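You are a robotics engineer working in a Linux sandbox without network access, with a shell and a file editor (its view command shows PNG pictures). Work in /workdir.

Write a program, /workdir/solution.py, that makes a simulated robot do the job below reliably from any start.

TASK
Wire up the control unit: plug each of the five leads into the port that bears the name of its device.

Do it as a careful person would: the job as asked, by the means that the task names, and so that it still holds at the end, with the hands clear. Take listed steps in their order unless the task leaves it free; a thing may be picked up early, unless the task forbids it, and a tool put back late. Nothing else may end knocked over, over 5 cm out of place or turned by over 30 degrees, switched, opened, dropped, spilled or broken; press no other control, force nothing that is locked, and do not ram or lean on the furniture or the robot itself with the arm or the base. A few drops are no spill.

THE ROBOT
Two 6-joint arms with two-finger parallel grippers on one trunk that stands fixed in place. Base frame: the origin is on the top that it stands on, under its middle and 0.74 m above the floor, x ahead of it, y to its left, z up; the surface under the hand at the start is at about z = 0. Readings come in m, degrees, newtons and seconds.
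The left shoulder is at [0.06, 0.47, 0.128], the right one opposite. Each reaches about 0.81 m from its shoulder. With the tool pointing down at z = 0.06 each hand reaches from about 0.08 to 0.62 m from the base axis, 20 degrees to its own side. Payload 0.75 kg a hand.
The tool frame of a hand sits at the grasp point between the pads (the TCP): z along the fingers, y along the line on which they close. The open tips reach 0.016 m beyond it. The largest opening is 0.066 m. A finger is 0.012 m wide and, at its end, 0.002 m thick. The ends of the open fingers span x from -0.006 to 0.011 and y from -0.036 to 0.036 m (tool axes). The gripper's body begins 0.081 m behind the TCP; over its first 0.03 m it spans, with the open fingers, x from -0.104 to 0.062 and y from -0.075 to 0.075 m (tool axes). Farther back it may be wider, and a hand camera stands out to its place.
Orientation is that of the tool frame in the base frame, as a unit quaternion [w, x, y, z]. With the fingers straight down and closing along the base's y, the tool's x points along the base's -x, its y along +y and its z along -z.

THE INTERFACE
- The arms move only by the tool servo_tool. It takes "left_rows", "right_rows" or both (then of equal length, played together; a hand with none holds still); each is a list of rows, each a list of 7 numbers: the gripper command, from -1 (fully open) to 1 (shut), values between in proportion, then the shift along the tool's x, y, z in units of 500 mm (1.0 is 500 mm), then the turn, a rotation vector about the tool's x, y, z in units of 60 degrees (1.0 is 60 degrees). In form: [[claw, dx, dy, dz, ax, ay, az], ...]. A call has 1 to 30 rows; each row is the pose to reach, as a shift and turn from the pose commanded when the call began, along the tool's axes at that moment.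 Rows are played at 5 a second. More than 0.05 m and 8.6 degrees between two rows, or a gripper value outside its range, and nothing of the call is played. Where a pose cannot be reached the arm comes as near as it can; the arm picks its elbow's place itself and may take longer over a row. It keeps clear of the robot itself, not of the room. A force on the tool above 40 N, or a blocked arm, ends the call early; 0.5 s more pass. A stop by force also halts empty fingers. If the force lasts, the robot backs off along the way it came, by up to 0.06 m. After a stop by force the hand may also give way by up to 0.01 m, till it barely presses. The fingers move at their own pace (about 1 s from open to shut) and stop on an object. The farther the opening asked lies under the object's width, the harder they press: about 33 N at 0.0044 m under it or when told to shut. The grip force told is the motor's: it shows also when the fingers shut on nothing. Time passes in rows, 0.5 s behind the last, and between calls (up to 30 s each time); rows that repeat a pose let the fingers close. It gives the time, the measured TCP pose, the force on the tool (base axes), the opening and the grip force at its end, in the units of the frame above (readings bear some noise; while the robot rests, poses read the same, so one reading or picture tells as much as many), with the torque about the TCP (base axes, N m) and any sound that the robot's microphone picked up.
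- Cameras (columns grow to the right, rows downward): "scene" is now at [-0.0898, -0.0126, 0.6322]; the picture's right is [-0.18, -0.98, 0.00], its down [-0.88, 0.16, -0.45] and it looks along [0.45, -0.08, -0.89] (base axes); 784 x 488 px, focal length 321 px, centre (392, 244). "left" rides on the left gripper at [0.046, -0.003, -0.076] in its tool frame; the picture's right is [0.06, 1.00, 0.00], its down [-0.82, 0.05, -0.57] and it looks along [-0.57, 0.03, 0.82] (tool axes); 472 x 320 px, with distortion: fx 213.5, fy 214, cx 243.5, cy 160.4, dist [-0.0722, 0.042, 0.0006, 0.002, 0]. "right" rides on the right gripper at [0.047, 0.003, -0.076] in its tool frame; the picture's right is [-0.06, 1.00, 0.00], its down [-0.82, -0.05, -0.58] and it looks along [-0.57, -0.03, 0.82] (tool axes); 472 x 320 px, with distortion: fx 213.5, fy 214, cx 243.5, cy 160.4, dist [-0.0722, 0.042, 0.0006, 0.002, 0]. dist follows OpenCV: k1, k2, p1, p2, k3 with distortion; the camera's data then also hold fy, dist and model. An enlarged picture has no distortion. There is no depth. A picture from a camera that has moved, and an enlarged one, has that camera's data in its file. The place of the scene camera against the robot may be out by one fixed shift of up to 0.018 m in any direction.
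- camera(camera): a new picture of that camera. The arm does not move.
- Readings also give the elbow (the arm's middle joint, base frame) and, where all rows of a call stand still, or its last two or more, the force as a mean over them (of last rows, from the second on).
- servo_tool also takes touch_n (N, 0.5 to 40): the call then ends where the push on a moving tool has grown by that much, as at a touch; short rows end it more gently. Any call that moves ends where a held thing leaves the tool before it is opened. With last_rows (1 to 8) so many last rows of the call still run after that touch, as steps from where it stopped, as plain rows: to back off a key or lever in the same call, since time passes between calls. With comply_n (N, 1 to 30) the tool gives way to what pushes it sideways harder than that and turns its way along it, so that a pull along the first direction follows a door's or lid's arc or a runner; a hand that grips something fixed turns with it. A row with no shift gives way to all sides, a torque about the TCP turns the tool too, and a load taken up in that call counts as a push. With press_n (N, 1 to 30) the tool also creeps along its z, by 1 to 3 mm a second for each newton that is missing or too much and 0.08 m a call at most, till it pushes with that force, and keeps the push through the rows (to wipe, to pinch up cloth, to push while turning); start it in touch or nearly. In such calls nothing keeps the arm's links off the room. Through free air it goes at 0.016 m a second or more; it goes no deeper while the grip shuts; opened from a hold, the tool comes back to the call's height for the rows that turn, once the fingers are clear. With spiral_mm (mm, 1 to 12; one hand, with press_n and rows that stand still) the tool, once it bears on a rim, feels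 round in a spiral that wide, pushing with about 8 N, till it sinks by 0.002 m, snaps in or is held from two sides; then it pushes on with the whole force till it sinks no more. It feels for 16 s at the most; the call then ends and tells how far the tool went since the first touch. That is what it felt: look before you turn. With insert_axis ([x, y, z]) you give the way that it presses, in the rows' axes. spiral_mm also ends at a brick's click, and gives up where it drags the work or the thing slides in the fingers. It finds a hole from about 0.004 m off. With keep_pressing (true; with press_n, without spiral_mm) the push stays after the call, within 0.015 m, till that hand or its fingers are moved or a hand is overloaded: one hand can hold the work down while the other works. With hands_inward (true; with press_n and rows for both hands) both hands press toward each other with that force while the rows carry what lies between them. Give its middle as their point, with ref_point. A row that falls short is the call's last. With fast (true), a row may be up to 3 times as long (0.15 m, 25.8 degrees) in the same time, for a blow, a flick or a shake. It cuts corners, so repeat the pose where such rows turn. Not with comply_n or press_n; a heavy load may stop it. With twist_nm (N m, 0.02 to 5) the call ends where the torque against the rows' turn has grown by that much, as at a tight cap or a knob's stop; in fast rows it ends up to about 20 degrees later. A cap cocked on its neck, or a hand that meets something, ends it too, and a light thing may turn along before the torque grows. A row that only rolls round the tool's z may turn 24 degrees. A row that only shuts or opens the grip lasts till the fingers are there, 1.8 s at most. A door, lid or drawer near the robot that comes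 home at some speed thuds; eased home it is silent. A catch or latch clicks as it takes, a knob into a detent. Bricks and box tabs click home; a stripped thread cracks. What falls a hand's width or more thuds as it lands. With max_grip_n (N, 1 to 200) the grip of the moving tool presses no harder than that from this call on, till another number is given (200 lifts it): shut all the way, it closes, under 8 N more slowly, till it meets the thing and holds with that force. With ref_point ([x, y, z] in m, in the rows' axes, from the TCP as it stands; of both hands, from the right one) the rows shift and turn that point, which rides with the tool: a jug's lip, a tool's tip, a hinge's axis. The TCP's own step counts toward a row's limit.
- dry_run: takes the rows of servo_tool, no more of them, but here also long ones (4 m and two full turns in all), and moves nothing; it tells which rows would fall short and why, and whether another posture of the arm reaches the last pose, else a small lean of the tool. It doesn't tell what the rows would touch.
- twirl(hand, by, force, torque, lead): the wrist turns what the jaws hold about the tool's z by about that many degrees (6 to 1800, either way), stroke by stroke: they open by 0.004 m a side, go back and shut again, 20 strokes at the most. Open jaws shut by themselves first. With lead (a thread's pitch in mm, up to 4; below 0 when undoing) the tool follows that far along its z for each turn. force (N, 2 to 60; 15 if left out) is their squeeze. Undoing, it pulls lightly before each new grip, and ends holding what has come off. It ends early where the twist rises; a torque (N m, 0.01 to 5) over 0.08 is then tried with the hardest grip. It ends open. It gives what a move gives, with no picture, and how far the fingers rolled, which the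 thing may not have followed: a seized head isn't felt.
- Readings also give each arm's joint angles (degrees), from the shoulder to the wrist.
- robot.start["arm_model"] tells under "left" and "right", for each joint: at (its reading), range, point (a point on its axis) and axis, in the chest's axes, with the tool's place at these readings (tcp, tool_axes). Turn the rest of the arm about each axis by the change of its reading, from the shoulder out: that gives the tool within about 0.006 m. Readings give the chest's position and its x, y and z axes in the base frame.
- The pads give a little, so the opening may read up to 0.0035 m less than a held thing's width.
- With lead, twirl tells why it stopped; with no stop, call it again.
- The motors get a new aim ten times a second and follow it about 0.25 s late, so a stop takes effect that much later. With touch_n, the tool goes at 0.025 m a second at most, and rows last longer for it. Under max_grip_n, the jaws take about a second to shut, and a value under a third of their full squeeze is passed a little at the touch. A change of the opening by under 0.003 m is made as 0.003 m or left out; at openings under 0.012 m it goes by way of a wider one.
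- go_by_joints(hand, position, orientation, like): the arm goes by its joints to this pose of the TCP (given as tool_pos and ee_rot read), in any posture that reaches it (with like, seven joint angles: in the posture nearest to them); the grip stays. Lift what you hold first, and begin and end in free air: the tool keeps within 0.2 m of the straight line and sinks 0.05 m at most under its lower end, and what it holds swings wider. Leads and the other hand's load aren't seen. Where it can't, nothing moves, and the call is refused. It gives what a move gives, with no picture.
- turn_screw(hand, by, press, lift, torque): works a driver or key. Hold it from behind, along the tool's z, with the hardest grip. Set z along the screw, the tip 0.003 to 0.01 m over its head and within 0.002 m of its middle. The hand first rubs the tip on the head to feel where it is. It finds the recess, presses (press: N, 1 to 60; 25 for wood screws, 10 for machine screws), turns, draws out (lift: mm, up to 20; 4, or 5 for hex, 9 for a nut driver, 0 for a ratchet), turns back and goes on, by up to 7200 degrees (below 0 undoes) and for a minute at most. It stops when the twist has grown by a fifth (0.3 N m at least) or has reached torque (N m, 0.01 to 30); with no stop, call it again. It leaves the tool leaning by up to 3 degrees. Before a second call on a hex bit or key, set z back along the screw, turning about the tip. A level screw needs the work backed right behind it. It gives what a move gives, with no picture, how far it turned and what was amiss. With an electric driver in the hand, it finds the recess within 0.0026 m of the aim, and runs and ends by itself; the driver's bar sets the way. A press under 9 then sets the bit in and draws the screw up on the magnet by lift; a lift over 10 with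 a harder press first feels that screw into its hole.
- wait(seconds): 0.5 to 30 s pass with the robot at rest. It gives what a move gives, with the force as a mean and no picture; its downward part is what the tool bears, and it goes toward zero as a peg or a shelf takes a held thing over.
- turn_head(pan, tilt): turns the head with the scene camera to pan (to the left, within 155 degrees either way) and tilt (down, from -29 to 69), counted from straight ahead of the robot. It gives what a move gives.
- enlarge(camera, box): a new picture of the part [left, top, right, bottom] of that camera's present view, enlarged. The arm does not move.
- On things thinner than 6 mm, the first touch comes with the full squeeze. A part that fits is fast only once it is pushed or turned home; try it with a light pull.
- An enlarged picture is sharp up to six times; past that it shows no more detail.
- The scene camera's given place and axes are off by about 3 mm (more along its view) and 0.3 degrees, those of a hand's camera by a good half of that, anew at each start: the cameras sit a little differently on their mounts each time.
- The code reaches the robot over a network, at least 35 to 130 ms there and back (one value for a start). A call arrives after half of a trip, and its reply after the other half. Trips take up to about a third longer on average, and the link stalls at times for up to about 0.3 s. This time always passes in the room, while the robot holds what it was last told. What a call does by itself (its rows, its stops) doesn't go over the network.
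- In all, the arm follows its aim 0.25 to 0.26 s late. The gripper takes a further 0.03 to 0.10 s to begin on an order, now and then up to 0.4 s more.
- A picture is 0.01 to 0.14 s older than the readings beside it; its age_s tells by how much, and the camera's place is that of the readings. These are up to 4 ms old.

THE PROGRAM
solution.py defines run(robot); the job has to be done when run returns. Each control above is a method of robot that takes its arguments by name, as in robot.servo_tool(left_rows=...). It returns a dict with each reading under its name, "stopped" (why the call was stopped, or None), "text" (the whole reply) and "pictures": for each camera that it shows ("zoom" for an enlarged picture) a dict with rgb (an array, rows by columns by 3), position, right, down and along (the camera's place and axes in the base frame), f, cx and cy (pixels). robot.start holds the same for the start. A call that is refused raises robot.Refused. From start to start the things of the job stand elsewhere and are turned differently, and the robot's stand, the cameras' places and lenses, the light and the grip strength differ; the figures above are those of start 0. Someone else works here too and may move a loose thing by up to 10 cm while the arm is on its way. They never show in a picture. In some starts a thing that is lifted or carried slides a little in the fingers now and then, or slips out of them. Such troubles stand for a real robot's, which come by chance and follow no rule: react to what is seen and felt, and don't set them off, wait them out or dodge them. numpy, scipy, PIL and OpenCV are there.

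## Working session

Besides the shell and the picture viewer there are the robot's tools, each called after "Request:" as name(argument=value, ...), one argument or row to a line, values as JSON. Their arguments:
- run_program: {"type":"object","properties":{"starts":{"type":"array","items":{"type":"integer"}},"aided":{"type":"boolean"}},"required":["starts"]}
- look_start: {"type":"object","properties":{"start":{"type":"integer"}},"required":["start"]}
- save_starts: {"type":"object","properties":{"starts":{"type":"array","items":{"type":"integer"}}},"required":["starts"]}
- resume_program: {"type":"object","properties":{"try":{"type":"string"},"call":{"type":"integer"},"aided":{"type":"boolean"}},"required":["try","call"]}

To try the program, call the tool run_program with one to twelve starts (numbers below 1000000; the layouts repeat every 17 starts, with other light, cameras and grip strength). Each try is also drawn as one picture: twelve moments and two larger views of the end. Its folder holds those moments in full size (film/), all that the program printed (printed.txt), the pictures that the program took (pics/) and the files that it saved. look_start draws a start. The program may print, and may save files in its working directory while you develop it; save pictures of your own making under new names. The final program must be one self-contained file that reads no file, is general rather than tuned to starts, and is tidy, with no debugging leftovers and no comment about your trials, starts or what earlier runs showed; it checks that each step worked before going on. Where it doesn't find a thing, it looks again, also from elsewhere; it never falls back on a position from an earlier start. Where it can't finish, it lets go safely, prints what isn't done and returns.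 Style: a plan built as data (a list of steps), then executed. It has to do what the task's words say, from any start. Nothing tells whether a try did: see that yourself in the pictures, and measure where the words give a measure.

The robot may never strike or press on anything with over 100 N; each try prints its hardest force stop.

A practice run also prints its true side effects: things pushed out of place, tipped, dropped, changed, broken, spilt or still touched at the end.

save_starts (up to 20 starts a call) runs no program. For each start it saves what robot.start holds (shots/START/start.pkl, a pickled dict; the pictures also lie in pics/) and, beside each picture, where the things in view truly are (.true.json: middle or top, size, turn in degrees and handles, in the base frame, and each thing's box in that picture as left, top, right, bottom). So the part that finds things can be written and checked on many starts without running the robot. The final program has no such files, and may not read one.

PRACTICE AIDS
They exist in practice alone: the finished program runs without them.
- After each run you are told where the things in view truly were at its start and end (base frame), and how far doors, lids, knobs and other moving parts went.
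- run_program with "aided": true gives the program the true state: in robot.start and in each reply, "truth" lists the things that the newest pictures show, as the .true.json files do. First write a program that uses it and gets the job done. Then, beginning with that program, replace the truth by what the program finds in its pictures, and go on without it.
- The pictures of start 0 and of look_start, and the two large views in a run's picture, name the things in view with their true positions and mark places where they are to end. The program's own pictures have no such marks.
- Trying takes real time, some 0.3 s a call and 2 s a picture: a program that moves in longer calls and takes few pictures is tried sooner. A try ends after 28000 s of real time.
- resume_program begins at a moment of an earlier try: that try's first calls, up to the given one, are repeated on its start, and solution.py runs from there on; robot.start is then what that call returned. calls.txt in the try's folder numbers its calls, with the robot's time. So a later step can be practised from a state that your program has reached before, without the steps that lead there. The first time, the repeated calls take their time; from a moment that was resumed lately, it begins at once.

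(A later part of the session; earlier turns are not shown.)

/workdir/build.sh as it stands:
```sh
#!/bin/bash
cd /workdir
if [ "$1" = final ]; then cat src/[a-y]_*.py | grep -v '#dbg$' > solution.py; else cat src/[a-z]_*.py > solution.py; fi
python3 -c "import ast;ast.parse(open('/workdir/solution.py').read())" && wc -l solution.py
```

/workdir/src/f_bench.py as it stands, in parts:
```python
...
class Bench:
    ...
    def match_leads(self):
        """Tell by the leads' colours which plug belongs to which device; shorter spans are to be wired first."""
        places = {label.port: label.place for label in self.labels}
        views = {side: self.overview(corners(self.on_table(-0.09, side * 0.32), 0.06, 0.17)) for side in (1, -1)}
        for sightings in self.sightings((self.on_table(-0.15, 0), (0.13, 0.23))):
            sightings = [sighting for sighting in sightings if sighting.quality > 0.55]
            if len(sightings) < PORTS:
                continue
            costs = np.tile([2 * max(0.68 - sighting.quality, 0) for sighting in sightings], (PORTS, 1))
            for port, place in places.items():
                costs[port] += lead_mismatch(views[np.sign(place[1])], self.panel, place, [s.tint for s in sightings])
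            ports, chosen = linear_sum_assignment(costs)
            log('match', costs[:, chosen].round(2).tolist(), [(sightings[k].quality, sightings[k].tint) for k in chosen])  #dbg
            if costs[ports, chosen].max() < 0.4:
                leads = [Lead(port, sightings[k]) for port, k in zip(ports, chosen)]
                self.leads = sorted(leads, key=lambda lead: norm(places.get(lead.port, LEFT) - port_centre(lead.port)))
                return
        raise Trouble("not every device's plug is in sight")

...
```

```bash
cd /workdir && cat src/c_plug.py src/d_names.py
```

```text
# ---------------------------------------------------------------- the plugs
# A plug is placed by its tip and its axis, which points from the lead to the tip.

BODY_RADIUS, BARREL_LENGTH, TIP_TO_MIDDLE, TIP_TO_BOOT = 9.3 * MM, 12 * MM, 28 * MM, 51 * MM
# Its outline, as (mm from the tip, radius in mm): stretches of the side with their numbers of points,
# and rims with the radius that shows from the front and from behind.
PLUG_SIDES = [((2.6, 4.5), (9.5, 4.5), 10), ((14.0, 9.37), (39.0, 9.37), 12),
              ((41.2, 8.9), (45.0, 7.3), 3), ((48.0, 4.56), (54.6, 3.63), 6)]
PLUG_RIMS = [(0.0, 3.35, 3.35), (12.15, 8.7, 8.7), (46.18, 6.8, 4.8), (56.03, 3.43, 2.3)]
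PLUG_PARTS = np.repeat(np.arange(12), [n for *_, n in PLUG_SIDES for _ in "lr"] + [7] * len(PLUG_RIMS))


def plug_axes(tip, axis):
    """The directions from a plug's axis toward the camera and to the side, in the camera's frame."""
    facing = unit(axis * dot(tip, axis) - tip)
    return facing, np.cross(axis, facing)


def plug_outline(tip, axis):
    """Points and tangents on the outline of one or many plugs, in the camera's frame."""
    tip, axis = tip[..., None, :], axis[..., None, :]
    facing, side = plug_axes(tip, axis)
    points, tangents = [], []
    for near, far, count in PLUG_SIDES:
        back, radius = np.linspace(near, far, count).T[..., None] * MM
        flare = (far[1] - near[1]) / (far[0] - near[0])
        lean = np.clip((radius + flare * (dot(tip, axis) - back)) / -dot(tip, facing), -1, 1)
        for sign in (-1, 1):
            radial = facing * lean + sign * side * np.sqrt(1 - lean ** 2)
            points.append(tip - back * axis + radius * radial)
            tangents.append(unit(flare * radial - axis))
    angle = np.linspace(-0.75, 0.75, 7)[:, None]
    radial = np.cos(angle) * facing + np.sin(angle) * side
    for back, from_front, from_behind in np.array(PLUG_RIMS) * MM:
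        points.append(tip - back * axis + np.where(dot(tip, axis) > back, from_behind, from_front) * radial)
        tangents.append(np.cross(axis, radial))
    return np.concatenate(points, -2), np.concatenate(tangents, -2)


def plug_face(tip, axis, backs, across, radius):
    """A grid of points on the side of a plug that faces the camera; lengths in mm."""
    tip, axis = tip[..., None, :], axis[..., None, :]
    facing, side = plug_axes(tip, axis)
    back, aside = (MM * grid.reshape(-1, 1) for grid in np.meshgrid(backs, across))
    return tip - back * axis + aside * side + np.sqrt(np.maximum((radius * MM) ** 2 - aside ** 2, 0)) * facing


def moved_plug(tip, axis, steps):
    """A plug moved by steps: along its axis, sideways, toward the camera, swing and tilt."""
    facing, side = plug_axes(tip, axis)
    along, aside, nearer, swing, tilt = np.moveaxis(steps, -1, 0)[..., None]
    new_axis = unit(axis + swing * side + tilt * facing)
    return tip + (along - TIP_TO_MIDDLE) * axis + aside * side + nearer * facing + TIP_TO_MIDDLE * new_axis, new_axis


def fit_plug(views, tip, axis, sigma, state=None, reaches=(2, 1.2, 0.7, 0.4, 0.4)):
    """Refine a plug's place in the camera's frame; also gives the share of its outline that was found."""
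    def any_contrast(view, pixels, normals, reach, shown):
        offsets, slope = edge_slopes(view.rgb, pixels, normals, reach)
        level = np.mean([sample(view.rgb, pixels + k * reach * normals) for k in (-1, 0, 1)], 0)[:, None]
        strength = norm(hue_stressed(slope / (level + 12)), axis=-1)
        strength /= strength + 0.3
        for part in np.unique(PLUG_PARTS[shown]):
            rows = PLUG_PARTS[shown] == part
            strength[rows] = (strength[rows] + strength[rows].mean(0)) / 2
        return offsets, strength

    state, seen, found = fit_edges(views, lambda s: plug_outline(*moved_plug(tip, axis, s)), any_contrast,
                                   sigma, reaches, state)
    return (*moved_plug(tip, axis, state), found.sum() / max(seen.sum(), len(seen) / 2))


def plug_scorer(view, blur):
    """A function that tells how much a picture, blurred by so many pixels, looks like plugs in given places."""
    blur = max(0.7, blur)
    colour = hue_stressed(cv2.GaussianBlur(view.colour, (0, 0), blur))
    down, right = (2.5 * blur * slope for slope in np.gradient(colour, axis=(0, 1)))
    tensor = np.stack([(right * right).sum(2), 2 * (right * down).sum(2), (down * down).sum(2)], -1)

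    def score(tips, axes):
        pixels, normals = edge_normals(view, *plug_outline(tips, axes))
        slopes = sample(tensor, pixels)
        across = dot(slopes, np.stack([normals[..., 0] ** 2, normals.prod(-1), normals[..., 1] ** 2], -1))[..., 0]
        along = slopes[..., 0] + slopes[..., 2] - across
        edge = np.maximum(np.sqrt(abs(across)) - np.sqrt(abs(along)), 0) * view.inside(pixels)
        body = sample(colour, view.pixels(plug_face(tips, axes, np.linspace(17, 37, 5), [-5, 0, 5], 9.3)))
        boot = sample(colour, view.pixels(plug_face(tips, axes, [49, 53], [-1.5, 1.5], 4.2)))
        darker = np.sqrt(3) * (body.mean((-1, -2)) - boot.mean(-1).max(-1))
        patchy = norm(body.reshape(-1, 3, 5, 3).std(2), axis=-1).mean(-1)
        return (edge / (edge + 0.15)).mean(-1) + 0.3 * np.clip(darker, 0, 0.5) - 0.5 * np.minimum(patchy, 0.3)

    return score


def search_plug(view, tip, axis, sigma):
    """Like fit_plug, for a place that is known only roughly."""
    scorer = plug_scorer(view, 0.6 * view.scale(tip))

    def score(steps):
        return scorer(*moved_plug(tip, axis, steps)) - 0.003 * np.sum((steps / sigma) ** 2, 1)

    steps, _ = climb(score, best_guesses(score, sigma, 2000, 12), sigma, (0.4, 0.25, 0.15, 0.1, 0.05), 30)
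    fits = [fit_plug([view], tip, axis, sigma, step, (1.2, 0.7, 0.4, 0.4)) for step in steps[:6]]
    return max(fits, key=lambda fit: fit[2] + scorer(*fit[:2]))


def fit_held_plug(views, tip, axis):
    """Like fit_plug, for close views of both ends; the tilt is tried from several sides."""
    sigma = np.array([3 * MM, 3 * MM, 3 * MM, 0.1, 0.1])
    fits = [fit_plug(views, tip, axis, sigma, [0, 0, 0, 0, tilt * DEG], (1, 0.6, 0.4, 0.25, 0.25)) for tilt in (0, -3, 3)]
    return max(fits, key=lambda fit: fit[2])


def fit_standing_plug(view, panel, port):
    """Like fit_plug, for a plug that stands in a port at any depth."""
    tip, axis = apply(panel, port_centre(port) - 8 * MM * UP), -panel[:3, 2]
    sigma = np.array([4 * MM, 0.5 * MM, 0.2 * MM, 0.02, 0.005])
    fits = [fit_plug([view], tip, axis, sigma, [along * MM, 0, 0, 0, 0], (1.2, 0.7, 0.4, 0.4)) for along in (4, 2, 0, -2, -4)]
    return max(fits, key=lambda fit: fit[2])


def plug_tint(view, tip, axis):
    """The colour of a lying plug's body against that of the surface around it."""
    def colour(backs, across):
        return np.median(sample(view.colour, view.pixels(plug_face(tip, axis, backs, across, 9.3))), 0)

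    aside = np.arange(14, 40, 3)
    return colour(np.arange(17, 38, 2), np.arange(-6, 7, 2)) - colour(np.arange(-10, 70, 5), np.r_[aside, -aside])


Sighting = namedtuple("Sighting", "pose tint quality")


def peaks(strength, least, count):
    rows, columns = np.nonzero((strength == ndimage.maximum_filter(strength, 11)) & (strength > least))
    return np.column_stack([rows, columns])[np.argsort(-strength[rows, columns])[:count]]


def spot_plugs(view, plane, half_size):
    """What may be plugs lying on a part of a level plane, best first; poses are in the base frame."""
    plane = inv(view.pose) @ plane @ shift(BODY_RADIUS * UP)
    xs, ys = (np.arange(-half, half, MM) for half in half_size)
    rgb, shown = view.flattened(view.rgb, plane, xs, ys)
    grey = cv2.GaussianBlur(np.log(rgb.mean(2) + 12), (0, 0), 2)
    boots = cv2.morphologyEx(grey, cv2.MORPH_CLOSE, np.ones((23, 23))) - grey
    near, wide = (np.log(cv2.medianBlur(rgb.astype(np.uint8), size) + 12.0) for size in (13, 51))
    bodies = cv2.GaussianBlur(norm(hue_stressed(near - wide), axis=-1), (0, 0), 5)
    rough, fine = (plug_scorer(view, blur * view.scale(plane[:3, 3])) for blur in (1.2, 0.6))

    def placed(states):
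        axes = np.column_stack([np.cos(states[:, 2]), np.sin(states[:, 2]), 0 * states[:, 2]])
        return apply(plane, states * [1, 1, 0] + TIP_TO_MIDDLE * axes), axes @ plane[:3, :3].T

    headings, seeds = np.arange(0, 360, 6) * DEG, []
    for strength, least, lead in ((boots, 0.25, TIP_TO_BOOT - TIP_TO_MIDDLE), (bodies, 0.06, 0)):
        for row, column in peaks(strength * shown, least, 50):
            states = np.column_stack([xs[column] + lead * np.cos(headings), ys[row] + lead * np.sin(headings), headings])
            states = (states[:, None] + np.vstack([np.zeros(3), 3 * MM * spokes(4)])).reshape(-1, 3)
            seeds += list(states[np.argsort(-rough(*placed(states)))[:3]])
    if not seeds:
        return []
    sigma = np.array([6 * MM, 6 * MM, 12 * DEG])
    states, _ = climb(lambda states: rough(*placed(states)), np.array(seeds), sigma, (0.4, 0.3), 16)
    states, levels = climb(lambda states: fine(*placed(states)), states[:100], sigma, (0.3, 0.25, 0.15, 0.1), 24)
    sightings, taken = [], []
    for tip, axis, level in zip(*placed(states), levels):
        middle = tip - TIP_TO_MIDDLE * axis
        if level < 0.35 or any(norm(middle - other) < 15 * MM for other in taken):
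            continue
        taken.append(middle)
        tip, axis, share = fit_plug([view], tip, axis, np.array([3 * MM, 3 * MM, 0.5 * MM, 0.1, 0.02]))
        pose = level_frame(apply(view.pose, tip - TIP_TO_MIDDLE * axis), heading_of(view.pose[:3, :3] @ axis))
        sightings.append(Sighting(pose, plug_tint(view, tip, axis), (level + share) / 2))
    return sorted(sightings, key=lambda sighting: -sighting.quality)


# ---------------------------------------------------------------- the names
# A device's label is read by comparing it with the names that the unit bears.

INK_STEP, LABEL_HEIGHT = 0.5 * MM, 30 * MM


def ink(view, plane, xs, ys):
    """How much darker than their light ground the thin strokes on a plane are."""
    grey, shown = view.flattened(view.grey, plane, xs, ys)
    ground = cv2.morphologyEx(grey, cv2.MORPH_CLOSE, np.ones((11, 11)))
    lightest = cv2.dilate(ground, np.ones((41, 41)))
    return cv2.GaussianBlur((1 - np.exp(grey - ground)) * np.exp(ground - lightest) * shown, (0, 0), 1.0)


def port_names(view, panel, margin=0.0):
    """Pictures of the ports' names, given the unit's pose in the camera's frame."""
    xs = np.arange(33 * MM - margin, 51 * MM + margin, INK_STEP)
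    ys = np.arange(-26 * MM - margin, 26 * MM + margin, INK_STEP)
    return [ink(view, panel @ shift(port_centre(port)), xs, ys) for port in range(PORTS)]


def likeness(strokes, name):
    """How like the name each place is; bare places score nothing."""
    faint = np.random.default_rng(0).normal(0, 0.04, strokes.shape).astype(np.float32)
    return cv2.matchTemplate(strokes + faint, name, cv2.TM_CCOEFF_NORMED)


def recognise_panel(views, guess, pivot, sigma, names):
    """Like search_panel; as the ports all look alike, their names tell which is which."""
    panel, _ = search_panel(views, guess, pivot, sigma)
    strokes = port_names(views[-1], panel, 2 * MM)

    def agreement(skip):
        return sum(max(likeness(strokes[port], names[port + skip]).max() - 0.5, 0) ** 2
                   for port in range(PORTS) if 0 <= port + skip < PORTS)

    skip = max((0, -1, 1), key=agreement)
    log('  names', [agreement(k) for k in (-1, 0, 1)])  #dbg
    if agreement(skip) < 0.04:
        raise Trouble("the ports' names cannot be read")
    return fit_panel(views, panel @ shift(-skip * PITCH * LEFT), pivot, sigma)


Label = namedtuple("Label", "score port place")


def spot_labels(view, panel, side, names):
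    """Places on one side of the unit that look like a port's name; places are in the unit's frame."""
    xs, ys = np.arange(-0.02, 0.12, INK_STEP), side * np.arange(0.16, 0.5, INK_STEP)[::side]
    strokes = ink(view, panel @ shift((LABEL_HEIGHT - UNIT_TOP) * UP), xs, ys)
    labels = []
    for port, name in enumerate(names):
        for size in np.arange(0.7, 1.25, 0.04):
            sized = cv2.resize(name, None, fx=size, fy=size, interpolation=cv2.INTER_LINEAR)
            scores = likeness(strokes, sized)
            along = scores.max(1)
            for row in np.flatnonzero((along == ndimage.maximum_filter1d(along, 41)) & (along > 0.3)):
                place = xs[scores[row].argmax() + sized.shape[1] // 2], ys[row + sized.shape[0] // 2], 0
                labels.append(Label(along[row], port, np.array(place)))
    return labels


def settle_labels(labels):
    """The best label for each port, no two of them in one place; the clearest come first."""
    chosen = []
    for label in sorted(labels, key=lambda label: -label.score):
        if all(label.port != other.port and norm(label.place - other.place) > 45 * MM for other in chosen):
            chosen.append(label)
    return chosen


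def lead_mismatch(view, panel, label_place, tints):
    """How far each tint is from that of the lead that leaves a device at the end opposite its label."""
    xs, ys = np.arange(-0.175, -0.125, MM), np.arange(-0.045, 0.045, MM)
    colour, _ = view.flattened(view.colour, panel @ shift(label_place + (3 * MM - UNIT_TOP) * UP), xs, ys)
    strip = colour - ndimage.median_filter(colour, (31, 1, 1))
    mismatch = norm(hue_stressed(strip - np.reshape(tints, (-1, 1, 1, 3))), axis=-1)
    along_best_line = np.zeros(mismatch.shape[:2])
    for across in np.moveaxis(mismatch, 2, 0):
        along_best_line = ndimage.minimum_filter1d(along_best_line, 3) + across / len(xs)
    return along_best_line[:, abs(ys) < 20 * MM].min(1)
```

Request:
run_program(
  starts=[0,1,2],
)

```text
start 0: the program crashed; ended at 25 s after 18 calls; force stops 0; side effects: none; picture: runs/012_start0/film.png
truly, at the start (base frame, m): grey lead middle [0.231, -0.268, 0.003]; grey plug middle [0.302, -0.026, 0.009], turned 107.0 degrees; yellow lead middle [0.255, -0.252, 0.004]; yellow plug middle [0.302, -0.094, 0.01], turned 107.0 degrees; white lead middle [0.317, -0.214, 0.004]; white plug middle [0.382, -0.156, 0.01], turned 98.0 degrees; blue lead middle [0.201, 0.181, 0.004]; blue plug middle [0.256, 0.104, 0.01], turned 108.0 degrees; orange lead middle [0.143, 0.211, 0.003]; orange plug middle [0.273, 0.045, 0.009], turned 101.0 degrees; spare stop button middle [0.524, -0.293, 0.05], slid to 0.0 (shut 0.0, open 0.008); spare pedal middle [0.381, 0.392, 0.036], turned to -0.0 degrees (shut 0.0, open 11.0)
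truly, at the end (base frame, m): grey lead middle [0.231, -0.268, 0.003]; grey plug middle [0.302, -0.026, 0.009], turned 107.0 degrees; yellow lead middle [0.255, -0.252, 0.004]; yellow plug middle [0.302, -0.094, 0.01], turned 107.0 degrees; white lead middle [0.317, -0.214, 0.004]; white plug middle [0.382, -0.156, 0.01], turned 98.0 degrees; blue lead middle [0.201, 0.181, 0.004]; blue plug middle [0.256, 0.104, 0.01], turned 108.0 degrees; orange lead middle [0.143, 0.211, 0.003]; orange plug middle [0.273, 0.045, 0.009], turned 101.0 degrees; spare pedal middle [0.381, 0.392, 0.036], turned to -0.0 degrees (shut 0.0, open 11.0); spare stop button middle [0.524, -0.293, 0.05], slid to 0.0 (shut 0.0, open 0.008)
truly, parts that move: spare stop button slides from 0 (shut) to 8 (open) mm: 0 at the start, 0 to 0 on the way, 0 at the end; spare pedal turns from 0 (shut) to 11 (open) degrees: -0 at the start, -0 to -0 on the way, -0 at the end
Traceback (most recent call last):
  File "solution.py", line 1289, in run
    execute(survey_plan(bench))
    ~~~~~~~^^^^^^^^^^^^^^^^^^^^
  File "solution.py", line 1282, in execute
    if succeeds(task.name, task.steps):
       ~~~~~~~~^^^^^^^^^^^^^^^^^^^^^^^
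  File "solution.py", line 1271, in succeeds
    step()
    ~~~~^^
  File "solution.py", line 892, in match_leads
    costs[port] += lead_mismatch(views[np.sign(place[1])], self.panel, place, [s.tint for s in sightings])
numpy._core._exceptions._UFuncOutputCastingError: Cannot cast ufunc 'add' output from dtype('float64') to dtype('int64') with casting rule 'same_kind'

start 1: the program crashed; ended at 25 s after 18 calls; force stops 0; side effects: none; picture: runs/012_start1/film.png
truly, at the start (base frame, m): grey lead middle [0.223, -0.261, 0.003]; grey plug middle [0.298, -0.018, 0.009], turned 92.0 degrees; yellow lead middle [0.249, -0.242, 0.004]; yellow plug middle [0.299, -0.085, 0.009], turned 95.0 degrees; white lead middle [0.289, -0.21, 0.004]; white plug middle [0.306, -0.122, 0.01], turned 100.0 degrees; blue lead middle [0.231, 0.193, 0.004]; blue plug middle [0.306, 0.124, 0.01], turned 93.0 degrees; orange lead middle [0.186, 0.221, 0.004]; orange plug middle [0.339, 0.041, 0.009], turned 95.0 degrees; spare stop button middle [0.516, -0.305, 0.05], slid to 0.0 (shut 0.0, open 0.008); spare pedal middle [0.413, 0.387, 0.036], turned to -0.0 degrees (shut 0.0, open 11.0)
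truly, at the end (base frame, m): grey lead middle [0.223, -0.261, 0.003]; grey plug middle [0.298, -0.018, 0.009], turned 92.0 degrees; yellow lead middle [0.249, -0.242, 0.004]; yellow plug middle [0.299, -0.085, 0.009], turned 95.0 degrees; white lead middle [0.289, -0.21, 0.004]; white plug middle [0.306, -0.122, 0.01], turned 100.0 degrees; blue lead middle [0.231, 0.193, 0.004]; blue plug middle [0.306, 0.124, 0.01], turned 93.0 degrees; orange lead middle [0.186, 0.221, 0.004]; orange plug middle [0.339, 0.041, 0.009], turned 95.0 degrees; spare pedal middle [0.413, 0.387, 0.036], turned to -0.0 degrees (shut 0.0, open 11.0); spare stop button middle [0.516, -0.305, 0.05], slid to 0.0 (shut 0.0, open 0.008)
truly, parts that move: spare stop button slides from 0 (shut) to 8 (open) mm: 0 at the start, 0 to 0 on the way, 0 at the end; spare pedal turns from 0 (shut) to 11 (open) degrees: -0 at the start, -0 to -0 on the way, -0 at the end
Traceback (most recent call last):
  File "solution.py", line 1289, in run
    execute(survey_plan(bench))
    ~~~~~~~^^^^^^^^^^^^^^^^^^^^
  File "solution.py", line 1282, in execute
    if succeeds(task.name, task.steps):
       ~~~~~~~~^^^^^^^^^^^^^^^^^^^^^^^
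  File "solution.py", line 1271, in succeeds
    step()
    ~~~~^^
  File "solution.py", line 892, in match_leads
    costs[port] += lead_mismatch(views[np.sign(place[1])], self.panel, place, [s.tint for s in sightings])
numpy._core._exceptions._UFuncOutputCastingError: Cannot cast ufunc 'add' output from dtype('float64') to dtype('int64') with casting rule 'same_kind'

start 2: the program crashed; ended at 25 s after 18 calls; force stops 0; side effects: none; picture: runs/012_start2/film.png
truly, at the start (base frame, m): grey lead middle [0.18, -0.181, 0.003]; grey plug middle [0.323, 0.037, 0.009], turned 88.0 degrees; yellow lead middle [0.204, -0.172, 0.004]; yellow plug middle [0.29, -0.035, 0.009], turned 86.0 degrees; white lead middle [0.274, -0.147, 0.004]; white plug middle [0.347, -0.087, 0.01], turned 84.0 degrees; blue lead middle [0.302, 0.267, 0.004]; blue plug middle [0.349, 0.184, 0.01], turned 76.0 degrees; orange lead middle [0.258, 0.301, 0.003]; orange plug middle [0.353, 0.119, 0.009], turned 78.0 degrees; spare stop button middle [0.45, -0.299, 0.05], slid to 0.0 (shut 0.0, open 0.008); spare pedal middle [0.53, 0.396, 0.036], turned to -0.0 degrees (shut 0.0, open 11.0)
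truly, at the end (base frame, m): grey lead middle [0.18, -0.181, 0.003]; grey plug middle [0.323, 0.037, 0.009], turned 88.0 degrees; yellow lead middle [0.204, -0.172, 0.004]; yellow plug middle [0.29, -0.035, 0.009], turned 86.0 degrees; white lead middle [0.274, -0.147, 0.004]; white plug middle [0.347, -0.087, 0.01], turned 84.0 degrees; blue lead middle [0.302, 0.267, 0.004]; blue plug middle [0.349, 0.184, 0.01], turned 76.0 degrees; orange lead middle [0.258, 0.301, 0.003]; orange plug middle [0.353, 0.119, 0.009], turned 78.0 degrees; spare stop button middle [0.45, -0.299, 0.05], slid to 0.0 (shut 0.0, open 0.008); spare pedal middle [0.53, 0.396, 0.036], turned to -0.0 degrees (shut 0.0, open 11.0)
truly, parts that move: spare stop button slides from 0 (shut) to 8 (open) mm: 0 at the start, 0 to 0 on the way, 0 at the end; spare pedal turns from 0 (shut) to 11 (open) degrees: -0 at the start, -0 to -0 on the way, -0 at the end
Traceback (most recent call last):
  File "solution.py", line 1289, in run
    execute(survey_plan(bench))
    ~~~~~~~^^^^^^^^^^^^^^^^^^^^
  File "solution.py", line 1282, in execute
    if succeeds(task.name, task.steps):
       ~~~~~~~~^^^^^^^^^^^^^^^^^^^^^^^
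  File "solution.py", line 1271, in succeeds
    step()
    ~~~~^^
  File "solution.py", line 892, in match_leads
    costs[port] += lead_mismatch(views[np.sign(place[1])], self.panel, place, [s.tint for s in sightings])
numpy._core._exceptions._UFuncOutputCastingError: Cannot cast ufunc 'add' output from dtype('float64') to dtype('int64') with casting rule 'same_kind'
```

```bash
cd /workdir && sed -i 's/2 \* max(0.68 - sighting.quality, 0) for/2 * max(0.68 - sighting.quality, 0.0) for/' src/f_bench.py && ./build.sh && cat runs/012_start0/log.txt
```

```text
1324 solution.py
-- Finding the unit, th clear_view 0 0.00
-- Finding the unit, th find_unit 4 6.60
unit [423.5 20.9 50.0] 12.14 [1.00 1.00 1.00 1.00 1.00]
-- Finding the unit, th read_labels 7 7.70
labels ((2 0.97 [63.0 368.5]) (3 0.87 [63.0 249.0]) (0 0.38 [12.5 389.5]))
labels ((2 0.97 [63.0 368.5]) (0 0.94 [62.5 -327.0]) (4 0.90 [62.5 -416.0]) (3 0.87 [63.0 249.0]) (1 0.69 [62.5 -237.5]))
  names (0.00 0.65 0.00)
labels ((2 0.97 [63.0 368.5]) (4 0.95 [67.0 -423.0]) (1 0.95 [66.5 -241.5]) (0 0.95 [66.5 -332.0]) (3 0.87 [63.0 249.0]))
-- Finding the unit, th match_leads 15 24.20
```

Request:
run_program(
  starts=[0,1],
)

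```text
start 0: the program ran to its end; ended at 890 s after 485 calls; force stops 2, the hardest at 40 N; side effects: none; picture: runs/013_start0/film.png
truly, at the start (base frame, m): grey lead middle [0.231, -0.268, 0.003]; grey plug middle [0.302, -0.026, 0.009], turned 107.0 degrees; yellow lead middle [0.255, -0.252, 0.004]; yellow plug middle [0.302, -0.094, 0.01], turned 107.0 degrees; white lead middle [0.317, -0.214, 0.004]; white plug middle [0.382, -0.156, 0.01], turned 98.0 degrees; blue lead middle [0.201, 0.181, 0.004]; blue plug middle [0.256, 0.104, 0.01], turned 108.0 degrees; orange lead middle [0.143, 0.211, 0.003]; orange plug middle [0.273, 0.045, 0.009], turned 101.0 degrees; spare stop button middle [0.524, -0.293, 0.05], slid to 0.0 (shut 0.0, open 0.008); spare pedal middle [0.381, 0.392, 0.036], turned to -0.0 degrees (shut 0.0, open 11.0)
truly, at the end (base frame, m): grey lead middle [0.354, -0.178, 0.028]; grey plug middle [0.415, 0.136, 0.066], turned -100.0 degrees; yellow lead middle [0.387, -0.139, 0.039]; yellow plug middle [0.463, -0.083, 0.067], turned -52.0 degrees; white lead middle [0.405, -0.084, 0.037]; white plug middle [0.451, -0.028, 0.066], turned -53.0 degrees; blue lead middle [0.358, 0.115, 0.035]; blue plug middle [0.427, 0.081, 0.066], turned -93.0 degrees; orange lead middle [0.28, 0.203, 0.028]; orange plug middle [0.439, 0.026, 0.066], turned -90.0 degrees; spare pedal middle [0.381, 0.392, 0.036], turned to -0.0 degrees (shut 0.0, open 11.0); spare stop button middle [0.524, -0.293, 0.05], slid to 0.0 (shut 0.0, open 0.008)
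truly, parts that move: spare stop button slides from 0 (shut) to 8 (open) mm: 0 at the start, 0 to 0 on the way, 0 at the end; spare pedal turns from 0 (shut) to 11 (open) degrees: -0 at the start, -0 to -0 on the way, -0 at the end
The lead for port 1 from the right: its plug does not go home
The lead for port 1 from the right: the right arm was stopped: stopped in row 2 (right hand): the force on the tool passed its limit at 40 N (the readings are from after the stop); the commanded pose is now the measured one
The lead for port 1 from the right: the right arm was stopped: stopped in row 3 (right hand): the force on the tool passed its limit at 40 N (the readings are from after the stop); the commanded pose is now the measured one
The lead for port 1 from the right: its plug is not where it was seen
The lead for port 1 from the right: its plug is not in sight
The lead for port 1 from the right: its plug is not where it was seen
The lead for port 1 from the right: its plug is not in sight
The lead for port 1 from the right: its plug is not in sight
The lead for port 1 from the right: its plug is not in sight
The lead for port 1 from the right: its plug is not in sight
The lead for port 1 from the right: its plug is not in sight
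Not done: the lead for port 1 from the right is not plugged in.

start 1: the program ran to its end; ended at 474 s after 407 calls; force stops 2, the hardest at 48 N; side effects: none; picture: runs/013_start1/film.png
truly, at the start (base frame, m): grey lead middle [0.223, -0.261, 0.003]; grey plug middle [0.298, -0.018, 0.009], turned 92.0 degrees; yellow lead middle [0.249, -0.242, 0.004]; yellow plug middle [0.299, -0.085, 0.009], turned 95.0 degrees; white lead middle [0.289, -0.21, 0.004]; white plug middle [0.306, -0.122, 0.01], turned 100.0 degrees; blue lead middle [0.231, 0.193, 0.004]; blue plug middle [0.306, 0.124, 0.01], turned 93.0 degrees; orange lead middle [0.186, 0.221, 0.004]; orange plug middle [0.339, 0.041, 0.009], turned 95.0 degrees; spare stop button middle [0.516, -0.305, 0.05], slid to 0.0 (shut 0.0, open 0.008); spare pedal middle [0.413, 0.387, 0.036], turned to -0.0 degrees (shut 0.0, open 11.0)
truly, at the end (base frame, m): grey lead middle [0.362, -0.176, 0.034]; grey plug middle [0.432, 0.129, 0.066], turned -58.0 degrees; yellow lead middle [0.395, -0.144, 0.048]; yellow plug middle [0.467, -0.092, 0.066], turned -80.0 degrees; white lead middle [0.412, -0.09, 0.039]; white plug middle [0.458, -0.037, 0.066], turned -82.0 degrees; blue lead middle [0.375, 0.114, 0.037]; blue plug middle [0.441, 0.074, 0.066], turned -81.0 degrees; orange lead middle [0.335, 0.16, 0.036]; orange plug middle [0.45, 0.018, 0.066], turned -106.0 degrees; spare pedal middle [0.413, 0.387, 0.036], turned to -0.0 degrees (shut 0.0, open 11.0); spare stop button middle [0.516, -0.305, 0.05], slid to 0.0 (shut 0.0, open 0.008)
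truly, parts that move: spare stop button slides from 0 (shut) to 8 (open) mm: 0 at the start, 0 to 0 on the way, 0 at the end; spare pedal turns from 0 (shut) to 11 (open) degrees: -0 at the start, -0 to -0 on the way, -0 at the end
The lead for port 4 from the right: its plug is not where it was seen
The lead for port 3 from the right: its plug does not go home
The lead for port 3 from the right: the left arm was stopped: stopped in row 3 (left hand): the force on the tool passed its limit at 48 N (the readings are from after the stop); the commanded pose is now the measured one
The lead for port 3 from the right: the left arm was stopped: stopped in row 3 (left hand): the force on the tool passed its limit at 48 N (the readings are from after the stop); the commanded pose is now the measured one
```

```bash
cd /workdir && grep -v "held\|follow" runs/013_start1/log.txt | cut -c1-170 | head -230
```

```text
-- Finding the unit, th clear_view 0 0.00
-- Finding the unit, th find_unit 4 6.30
unit [438.0 19.7 50.0] 8.55 [1.00 1.00 1.00 1.00 1.00]
-- Finding the unit, th read_labels 7 7.50
labels ((2 0.97 [63.0 368.5]) (3 0.87 [63.0 249.0]) (0 0.37 [20.0 384.0]))
labels ((2 0.97 [63.0 368.5]) (0 0.90 [62.5 -327.0]) (3 0.87 [63.0 249.0]) (4 0.86 [62.5 -416.0]) (1 0.63 [62.5 -237.5]))
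  names (0.00 0.66 0.00)
labels ((0 0.98 [66.0 -330.5]) (2 0.97 [63.0 368.5]) (1 0.96 [66.0 -240.5]) (4 0.96 [66.0 -420.5]) (3 0.87 [63.0 249.0]))
-- Finding the unit, th match_leads 15 23.60
match ((0.16 0.19 0.33 0.84 0.20) (0.62 0.05 0.61 0.82 0.18) (0.39 0.20 0.13 0.83 0.18) (0.56 0.20 0.59 0.09 0.16) (0.59 0.19 0.61 0.69 0.05)) ((0.82 [0.12 0.05 -0.74]) (
-- The lead for port 2  find 18 23.60
plug [293.9 -120.2 9.4] 9.39 [0.11 0.20 0.29] 0.77 moved 0.17
-- The lead for port 2  lay_out 19 23.60
arm right 0.02 0.00 [0.00 0.00 0.00]
-- The lead for port 2  pick 19 23.60
near (([8.2 13.8 1.0] [0.18 0.29 0.39] 0.66))
 down [0.7 1.5 24.5] z 14.68 [-1.8 -3.3 1.4]
 down [1.7 1.1 11.7] z 14.53 [-0.4 1.2 2.6]
 down [1.2 -1.2 -1.7] z 14.13 [0.8 0.4 2.0]
 shut 17.40 33.00 [0.5 1.3 3.1]
-- The lead for port 2  carry 30 45.90
snapshot 33
 slid [-0.5 0.3 2.7]
  names (0 0.51 0.05)
 offset [5.4 11.9 4.7] [3.4 11.8 3.4] [-0.7 1.0 2.6]
-- The lead for port 2  enter 38 56.60
  tip [-3.7 -1.4 20.2] dir [-2.1 -3.9] cam [-1.1 -37.3 94.0] 0.97 rings 3.25 F [0.40 -0.20 1.20]
  tip [0.3 0.9 12.1] dir [-0.02 -0.20] cam [-1.1 -37.3 94.0] 1.00 rings 3.16 F [3.6 5.9 -1.4]
  tip [0.2 0.3 10.5] dir [0.24 0.08] cam [-1.1 -37.3 94.0] 1.00 rings 3.05 F [1.6 3.5 -0.3]
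  tip [-0.6 0.9 3.5] dir [-0.09 -0.04] cam [-1.1 -37.3 94.0] 1.00 rings 3.00 F [-0.40 0.40 0.40]
  tip [0.0 0.5 3.0] dir [-0.05 -0.06] cam [-1.1 -37.3 94.0] 1.00 rings 3.00 F [-0.6 0.0 2.1]
  tip [0.96 0.48 -1.42] dir [0.06 0.23] cam [-1.1 -37.3 94.0] 1.00 rings 2.96 F [0.3 0.5 1.9]
  press 5 3.00
  tip [-0.1 -0.2 -3.8] dir [-0.29 0.30] cam [-1.0 -37.3 94.0] 0.91 rings 2.95 F [4.1 7.2 1.0]
-- The lead for port 2  seat 53 66.80
 variant 2
  press 8 0.00
  tip [0.1 -0.1 -5.9] dir [-0.25 0.09] cam [-1.0 -37.3 94.0] 0.89 rings 2.96 F [-0.9 -2.9 8.6]
  press 12 8.00
  tip [0.0 -0.0 -9.3] dir [-0.52 0.61] cam [-0.9 -37.3 94.0] 0.78 rings 2.72 F [5.3 6.8 6.1]
   ! 58 servo_tool (heard: snap) None
  press 15 8.00
  tip [-0.2 -0.1 -11.8] dir [-0.43 0.73] cam [-0.9 -37.2 94.0] 0.70 rings 2.60 F [6.2 7.1 8.8]
  press 18 8.00
  tip [-0.2 -0.0 -11.9] dir [-0.14 0.89] cam [-0.7 -37.1 94.0] 0.66 rings 2.60 F [5.4 7.2 12.9]
 stands [-0.0 -0.0 -11.9] 0.72
-- The lead for port 2  withdraw 64 82.80
-- The lead for port 4  find 67 90.20
plug [295.1 126.2 9.5] 3.22 [-1.02 -0.54 0.16] 0.87 moved 0.13
-- The lead for port 4  lay_out 68 90.20
arm left 0.00 0.00 [0.00 0.00 0.00]
-- The lead for port 4  pick 68 90.20
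near ()
TROUBLE The lead for port 4 from the right its plug is not where it was seen
-- The lead for port 4  let_go 70 99.20
-- The lead for port 4  find 74 109.40
plug [295.1 126.2 9.5] 3.18 [-1.03 -0.53 0.15] 0.87 moved 0.06
-- The lead for port 4  lay_out 75 109.40
arm left 0.00 0.00 [0.00 0.00 0.00]
-- The lead for port 4  pick 75 109.40
near (([20.9 -11.6 0.4] [-1.07 -0.60 0.07] 0.60))
 down [3.2 -1.0 25.6] z 17.90 [0.5 -0.2 1.9]
 down [3.3 1.6 12.2] z 17.43 [0.4 -1.4 2.1]
 down [1.6 1.0 -0.4] z 17.47 [0.4 -0.4 3.5]
 shut 17.40 32.90 [-2.2 3.9 8.4]
-- The lead for port 4  carry 86 127.20
snapshot 89
 slid [-1.2 3.1 2.9]
  names (0.04 0.26 0.00)
 offset [14.2 -14.1 8.0] [16.2 -17.4 12.2] [-4.8 -4.8 3.8]
-- The lead for port 4  enter 94 137.80
  tip [-6.5 1.9 17.6] dir [-9.5 -2.6] cam [0.7 -34.9 92.4] 0.78 rings 2.79 F [1.00 -0.90 0.70]
  tip [2.8 5.2 12.5] dir [-0.21 0.37] cam [0.7 -34.9 92.4] 1.00 rings 2.70 F [0.90 0.20 0.10]
  tip [0.4 0.4 9.3] dir [0.05 0.15] cam [0.7 -34.9 92.4] 0.99 rings 2.70 F [-2.2 5.8 0.9]
  tip [1.4 -1.2 8.4] dir [0.49 -0.52] cam [0.7 -34.9 92.4] 0.97 rings 2.72 F [0.1 -1.7 1.6]
  tip [0.9 -0.3 1.6] dir [0.15 0.04] cam [0.7 -34.9 92.4] 0.99 rings 2.53 F [-0.30 -0.20 1.30]
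  tip [-0.65 1.02 -1.23] dir [-0.40 0.58] cam [0.7 -34.9 92.4] 0.91 rings 2.60 F [2.1 -2.2 -1.7]
  tip [-0.3 -0.2 2.0] dir [-0.16 -0.08] cam [0.7 -34.9 92.4] 0.97 rings 2.58 F [3.0 -6.0 -2.0]
  tip [0.3 -0.3 -1.5] dir [0.03 -0.05] cam [0.7 -34.9 92.4] 0.92 rings 2.58 F [-1.1 0.6 1.8]
-- The lead for port 4  seat 111 147.00
 variant 1
  press 8 0.00
  tip [-0.2 0.1 -3.2] dir [-0.20 0.01] cam [0.7 -34.9 92.4] 0.92 rings 2.61 F [1.5 0.5 6.4]
  press 12 4.00
  tip [-0.1 -0.0 -7.7] dir [-0.25 0.21] cam [0.7 -34.9 92.4] 0.94 rings 2.58 F [-0.9 3.5 13.1]
   ! 116 servo_tool (heard: snap) None
  press 15 4.00
  tip [-0.1 -0.1 -11.9] dir [-0.17 0.37] cam [0.5 -34.8 92.4] 0.66 rings 2.33 F [1.2 1.9 14.8]
  press 18 4.00
  tip [0.2 -0.1 -12.1] dir [-0.00 0.30] cam [0.5 -34.7 92.4] 0.63 rings 2.26 F [-1.2 2.7 21.0]
 stands [-0.1 0.0 -12.0] 0.70
-- The lead for port 4  withdraw 122 159.40
-- The lead for port 1  find 125 166.70
plug [287.2 -83.2 9.2] 5.03 [0.08 -0.00 -0.80] 0.81 moved 0.28
-- The lead for port 1  lay_out 126 166.70
arm right 0.03 0.00 [3.4 11.8 3.4]
-- The lead for port 1  pick 126 166.70
near (([4.7 1.5 0.3] [0.11 0.04 -0.86] 0.85))
 down [1.4 1.1 22.4] z 14.64 [-0.20 1.30 0.90]
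 down [0.3 1.4 11.6] z 14.90 [-0.60 0.90 0.90]
 down [1.35 0.04 -0.06] z 14.56 [-0.3 1.3 1.9]
 shut 17.40 33.10 [-0.1 0.9 1.7]
-- The lead for port 1  carry 137 184.10
snapshot 140
 slid [-1.49 0.25 0.33]
  names (0 0.19 0)
 offset [3.4 11.8 3.4] [4.1 12.1 2.5] [-0.5 1.3 2.6]
-- The lead for port 1  enter 145 194.50
  tip [-2.9 -1.1 21.1] dir [-1.8 -3.6] cam [-0.9 -36.1 96.4] 0.96 rings 2.09 F [-0.10 0.00 1.30]
  tip [1.2 -0.3 14.3] dir [0.12 -0.11] cam [-0.9 -36.1 96.4] 0.99 rings 2.09 F [2.3 4.4 -1.6]
  tip [1.7 0.1 11.8] dir [0.42 0.63] cam [-0.9 -36.1 96.4] 0.92 rings 2.02 F [0.0 0.2 2.5]
  tip [1.4 -1.3 4.2] dir [0.21 -0.19] cam [-0.9 -36.1 96.4] 0.99 rings 1.81 F [-0.30 -0.80 0.70]
  tip [-1.3 1.1 2.7] dir [-0.14 0.02] cam [-0.9 -36.1 96.4] 0.96 rings 1.84 F [-1.00 -0.40 0.40]
  tip [-1.3 1.1 2.3] dir [-0.14 0.03] cam [-0.9 -36.1 96.4] 0.94 rings 1.82 F [0.00 1.40 1.10]
  tip [0.0 -0.3 2.3] dir [-0.10 0.02] cam [-0.9 -36.1 96.4] 1.00 rings 1.82 F [0.00 0.70 0.60]
  tip [0.83 0.28 -1.46] dir [0.30 -0.03] cam [-0.9 -36.1 96.4] 0.98 rings 1.89 F [-1.3 -2.7 3.3]
  press 5 3.00
  tip [-0.2 0.0 -5.3] dir [-0.09 0.24] cam [-0.8 -36.2 96.4] 0.92 rings 1.75 F [3.8 5.8 -0.6]
-- The lead for port 1  seat 164 206.70
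 variant 1
  press 8 0.00
  tip [-0.1 0.1 -6.2] dir [-0.00 0.22] cam [-0.7 -36.2 96.4] 0.94 rings 1.82 F [-0.2 -2.1 8.2]
  press 12 4.00
  tip [-0.3 0.1 -9.3] dir [-0.28 0.56] cam [-0.7 -36.2 96.4] 0.83 rings 1.60 F [6.7 8.7 3.9]
   ! 169 servo_tool (heard: snap) None
  press 15 4.00
  tip [-0.5 0.2 -11.6] dir [-0.18 0.67] cam [-0.6 -36.2 96.4] 0.69 rings 1.53 F [7.9 7.9 7.5]
  press 18 4.00
  tip [-0.6 0.1 -11.6] dir [-0.11 0.38] cam [-0.6 -36.2 96.4] 0.76 rings 1.53 F [5.6 6.3 13.1]
 stands [0.1 -0.2 -11.6] 0.71
-- The lead for port 1  withdraw 175 219.80
-- The lead for port 3  find 178 226.70
plug [327.7 43.1 9.1] 4.79 [0.24 -0.24 -0.67] 0.79 moved 0.11
-- The lead for port 3  lay_out 179 226.70
arm left 0.36 -5.00 [16.2 -17.4 12.2]
-- The lead for port 3  pick 179 226.70
near (([6.3 10.9 -0.9] [0.32 -0.21 -0.74] 0.81))
 down [6.0 3.8 23.3] z 17.98 [2.5 -5.4 -0.9]
 down [2.2 0.9 12.2] z 18.63 [1.2 -1.7 1.7]
 down [2.1 1.4 -0.5] z 18.48 [-0.9 0.0 3.9]
 shut 17.70 32.80 [0.0 1.1 3.7]
-- The lead for port 3  carry 190 244.90
snapshot 193
 slid [-1.8 2.9 1.4]
  names (0 0.06 0.00)
 offset [16.2 -17.4 12.2] [14.6 -15.2 12.2] [-5.0 -4.0 4.1]
-- The lead for port 3  enter 198 255.10
  tip [-2.8 -2.4 21.6] dir [-10.8 -3.2] cam [0.3 -34.2 92.1] 0.99 rings 2.51 F [0.5 -1.0 2.5]
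  tip [3.6 4.3 11.1] dir [-0.21 0.15] cam [0.3 -34.2 92.1] 1.00 rings 2.26 F [-0.3 -0.1 1.9]
  tip [-0.0 2.0 7.5] dir [0.05 0.31] cam [0.3 -34.2 92.1] 1.00 rings 2.33 F [-2.0 5.9 0.2]
  tip [0.2 -1.7 5.9] dir [0.10 -0.25] cam [0.3 -34.2 92.1] 0.99 rings 2.40 F [-1.9 3.5 1.1]
  tip [0.3 -1.3 4.8] dir [0.17 -0.44] cam [0.3 -34.2 92.1] 1.00 rings 2.39 F [0.3 -0.5 2.4]
  tip [0.3 1.4 1.6] dir [-0.13 0.13] cam [0.3 -34.2 92.1] 0.93 rings 2.35 F [-0.50 -0.60 1.20]
  tip [0.2 1.6 0.3] dir [-0.18 0.55] cam [0.3 -34.2 92.1] 0.90 rings 2.37 F [-1.7 7.1 0.2]
  tip [0.26 0.90 0.69] dir [-0.02 0.40] cam [0.3 -34.2 92.1] 0.96 rings 2.35 F [-0.5 2.2 0.2]
  tip [0.53 -0.63 -0.21] dir [0.08 0.15] cam [0.4 -34.2 92.1] 0.92 rings 2.35 F [-0.7 0.3 3.1]
  press 5 3.00
  tip [0.3 0.2 -3.4] dir [-0.07 0.13] cam [0.4 -34.3 92.1] 0.93 rings 2.44 F [0.1 4.0 5.2]
-- The lead for port 3  seat 219 268.40
 variant 0
  press 8 0.00
  tip [0.3 0.2 -3.6] dir [-0.10 -0.10] cam [0.4 -34.2 92.1] 0.99 rings 2.46 F [1.2 -0.6 7.6]
  press 12 0.00
  tip [0.5 -0.0 -6.5] dir [-0.07 -0.30] cam [0.4 -34.2 92.2] 0.91 rings 2.25 F [0.3 -0.6 13.0]
  press 15 0.00
  tip [0.3 -0.0 -7.2] dir [-0.00 0.05] cam [0.4 -34.2 92.2] 0.86 rings 2.30 F [0.7 0.8 15.9]
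  press 18 0.00
  tip [0.3 -0.1 -7.3] dir [-0.02 0.01] cam [0.3 -34.2 92.2] 0.83 rings 2.26 F [1.4 -1.7 18.3]
  press 21 0.00
  tip [0.5 -0.0 -7.7] dir [0.03 -0.00] cam [0.4 -34.2 92.2] 0.82 rings 2.16 F [1.0 -3.6 22.3]
  press 21 8.00
  tip [0.5 -0.1 -8.1] dir [-0.11 0.51] cam [0.3 -34.2 92.2] 0.78 rings 2.25 F [1.3 2.2 22.8]
  press 24 8.00
  tip [0.3 -0.3 -8.8] dir [0.12 0.36] cam [0.2 -34.2 92.2] 0.88 rings 2.28 F [0.9 0.9 25.3]
 stands [0.1 -0.1 -8.5] 0.81
  tip [1.1 -0.4 -8.2] dir [-0.02 0.33] cam [0.2 -34.7 92.5] 0.81 rings 2.05 F [1.0 -5.0 2.2]
 variant 0
  press 8 0.00
  tip [1.1 -0.5 -8.2] dir [0.29 -0.19] cam [0.1 -34.7 92.5] 0.77 rings 1.96 F [3.4 -7.3 8.2]
  press 12 0.00
  tip [1.2 -0.4 -8.2] dir [0.29 -0.07] cam [0.1 -34.7 92.5] 0.78 rings 1.95 F [3.4 -6.0 12.8]
  press 15 0.00
  tip [1.1 -0.5 -8.2] dir [0.31 -0.17] cam [0.1 -34.7 92.5] 0.74 rings 1.96 F [1.5 -1.7 15.4]
  press 18 0.00
  tip [1.1 -0.6 -8.6] dir [0.12 -0.23] cam [-0.1 -34.7 92.5] 0.76 rings 1.96 F [2.3 -3.7 20.3]
  press 21 0.00
  tip [1.1 -0.3 -9.0] dir [0.29 0.23] cam [0.2 -34.8 92.5] 0.74 rings 1.88 F [3.5 -7.0 24.1]
  press 21 8.00
  tip [0.1 -0.5 -9.7] dir [-0.03 0.53] cam [-0.0 -34.9 92.5] 0.63 rings 2.07 F [-1.6 3.1 24.2]
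  press 24 8.00
  tip [-0.3 -0.3 -9.9] dir [0.21 1.31] cam [0.1 -34.8 92.5] 0.78 rings 1.96 F [1.2 1.2 25.3]
 stands [-0.1 -0.0 -9.8] 0.69
  tip [0.9 0.5 -9.6] dir [-0.14 0.75] cam [0.2 -35.8 92.6] 0.66 rings 1.82 F [0.70 -0.50 0.90]
 variant 0
  press 8 0.00
  tip [0.9 -0.5 -9.5] dir [0.24 -0.09] cam [-0.5 -35.5 92.6] 0.71 rings 1.77 F [0.0 -3.5 8.4]
  press 12 0.00
  tip [0.9 -0.6 -9.6] dir [0.18 -0.06] cam [-0.5 -35.5 92.6] 0.74 rings 1.77 F [2.0 -4.5 13.2]
  press 15 0.00
  tip [0.9 -0.1 -9.6] dir [-0.04 0.72] cam [0.1 -35.5 92.6] 0.73 rings 1.79 F [2.9 -5.9 15.0]
  press 18 0.00
  tip [0.8 -0.2 -9.7] dir [-0.29 0.15] cam [0.0 -35.5 92.6] 0.68 rings 1.91 F [3.3 -7.0 15.5]
  press 21 0.00
  tip [0.9 -0.1 -9.7] dir [0.06 0.34] cam [0.2 -35.5 92.6] 0.63 rings 1.82 F [2.6 -7.9 23.6]
  press 21 8.00
  tip [0.4 0.2 -10.3] dir [0.50 0.99] cam [0.4 -35.6 92.5] 0.67 rings 1.82 F [1.1 1.5 23.2]
   ! 270 servo_tool (heard: snap) None
  press 24 8.00
  tip [-0.4 -0.2 -10.7] dir [-0.08 1.39] cam [0.3 -35.7 92.5] 0.71 rings 1.89 F [1.0 0.4 24.7]
 stands [-0.0 0.0 -10.4] 0.72
  tip [1.2 -0.0 -10.1] dir [0.3 2.2] cam [0.7 -36.4 93.5] 0.76 rings 1.77 F [0.6 -4.6 1.5]
TROUBLE The lead for port 3 from the right its plug does not go home
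-- The lead for port 3  let_go 276 319.90
   ! 278 servo_tool () stopped in row 3 (left hand): the force on the tool passed its limit at 48 N (the readings are from after the stop); the commanded pose is now the 
TROUBLE The lead for port 3 from the right the left arm was stopped: stopped in row 3 (left hand): the force on the tool passed its limit at 48 N (the readings are from a
-- The lead for port 3  let_go 278 322.00
   ! 280 servo_tool (heard: pop) stopped in row 3 (left hand): the force on the tool passed its limit at 48 N (the readings are from after the stop); the commanded pose i
TROUBLE The lead for port 3 from the right the left arm was stopped: stopped in row 3 (left hand): the force on the tool passed its limit at 48 N (the readings are from a
-- The lead for port 3  let_go 280 324.10
-- The lead for port 3  find 289 346.30
plug [330.0 46.2 9.0] 25.74 [0.09 -0.39 -0.73] 0.82 moved 3.91
-- The lead for port 3  lay_out 290 346.30
arm right 0.08 0.00 [4.1 12.1 2.5]
-- The lead for port 3  pick 290 346.30
near (([2.4 0.1 0.7] [0.23 -0.31 -0.84] 0.83))
 down [2.1 -0.5 22.2] z 14.89 [0.3 0.9 1.7]
 down [2.3 -1.9 8.2] z 15.93 [0.7 0.7 2.1]
 down [0.3 -1.1 -1.8] z 15.86 [0.2 -0.9 5.0]
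 shut 16.40 33.00 [0.2 0.0 3.2]
-- The lead for port 3  carry 302 365.70
```

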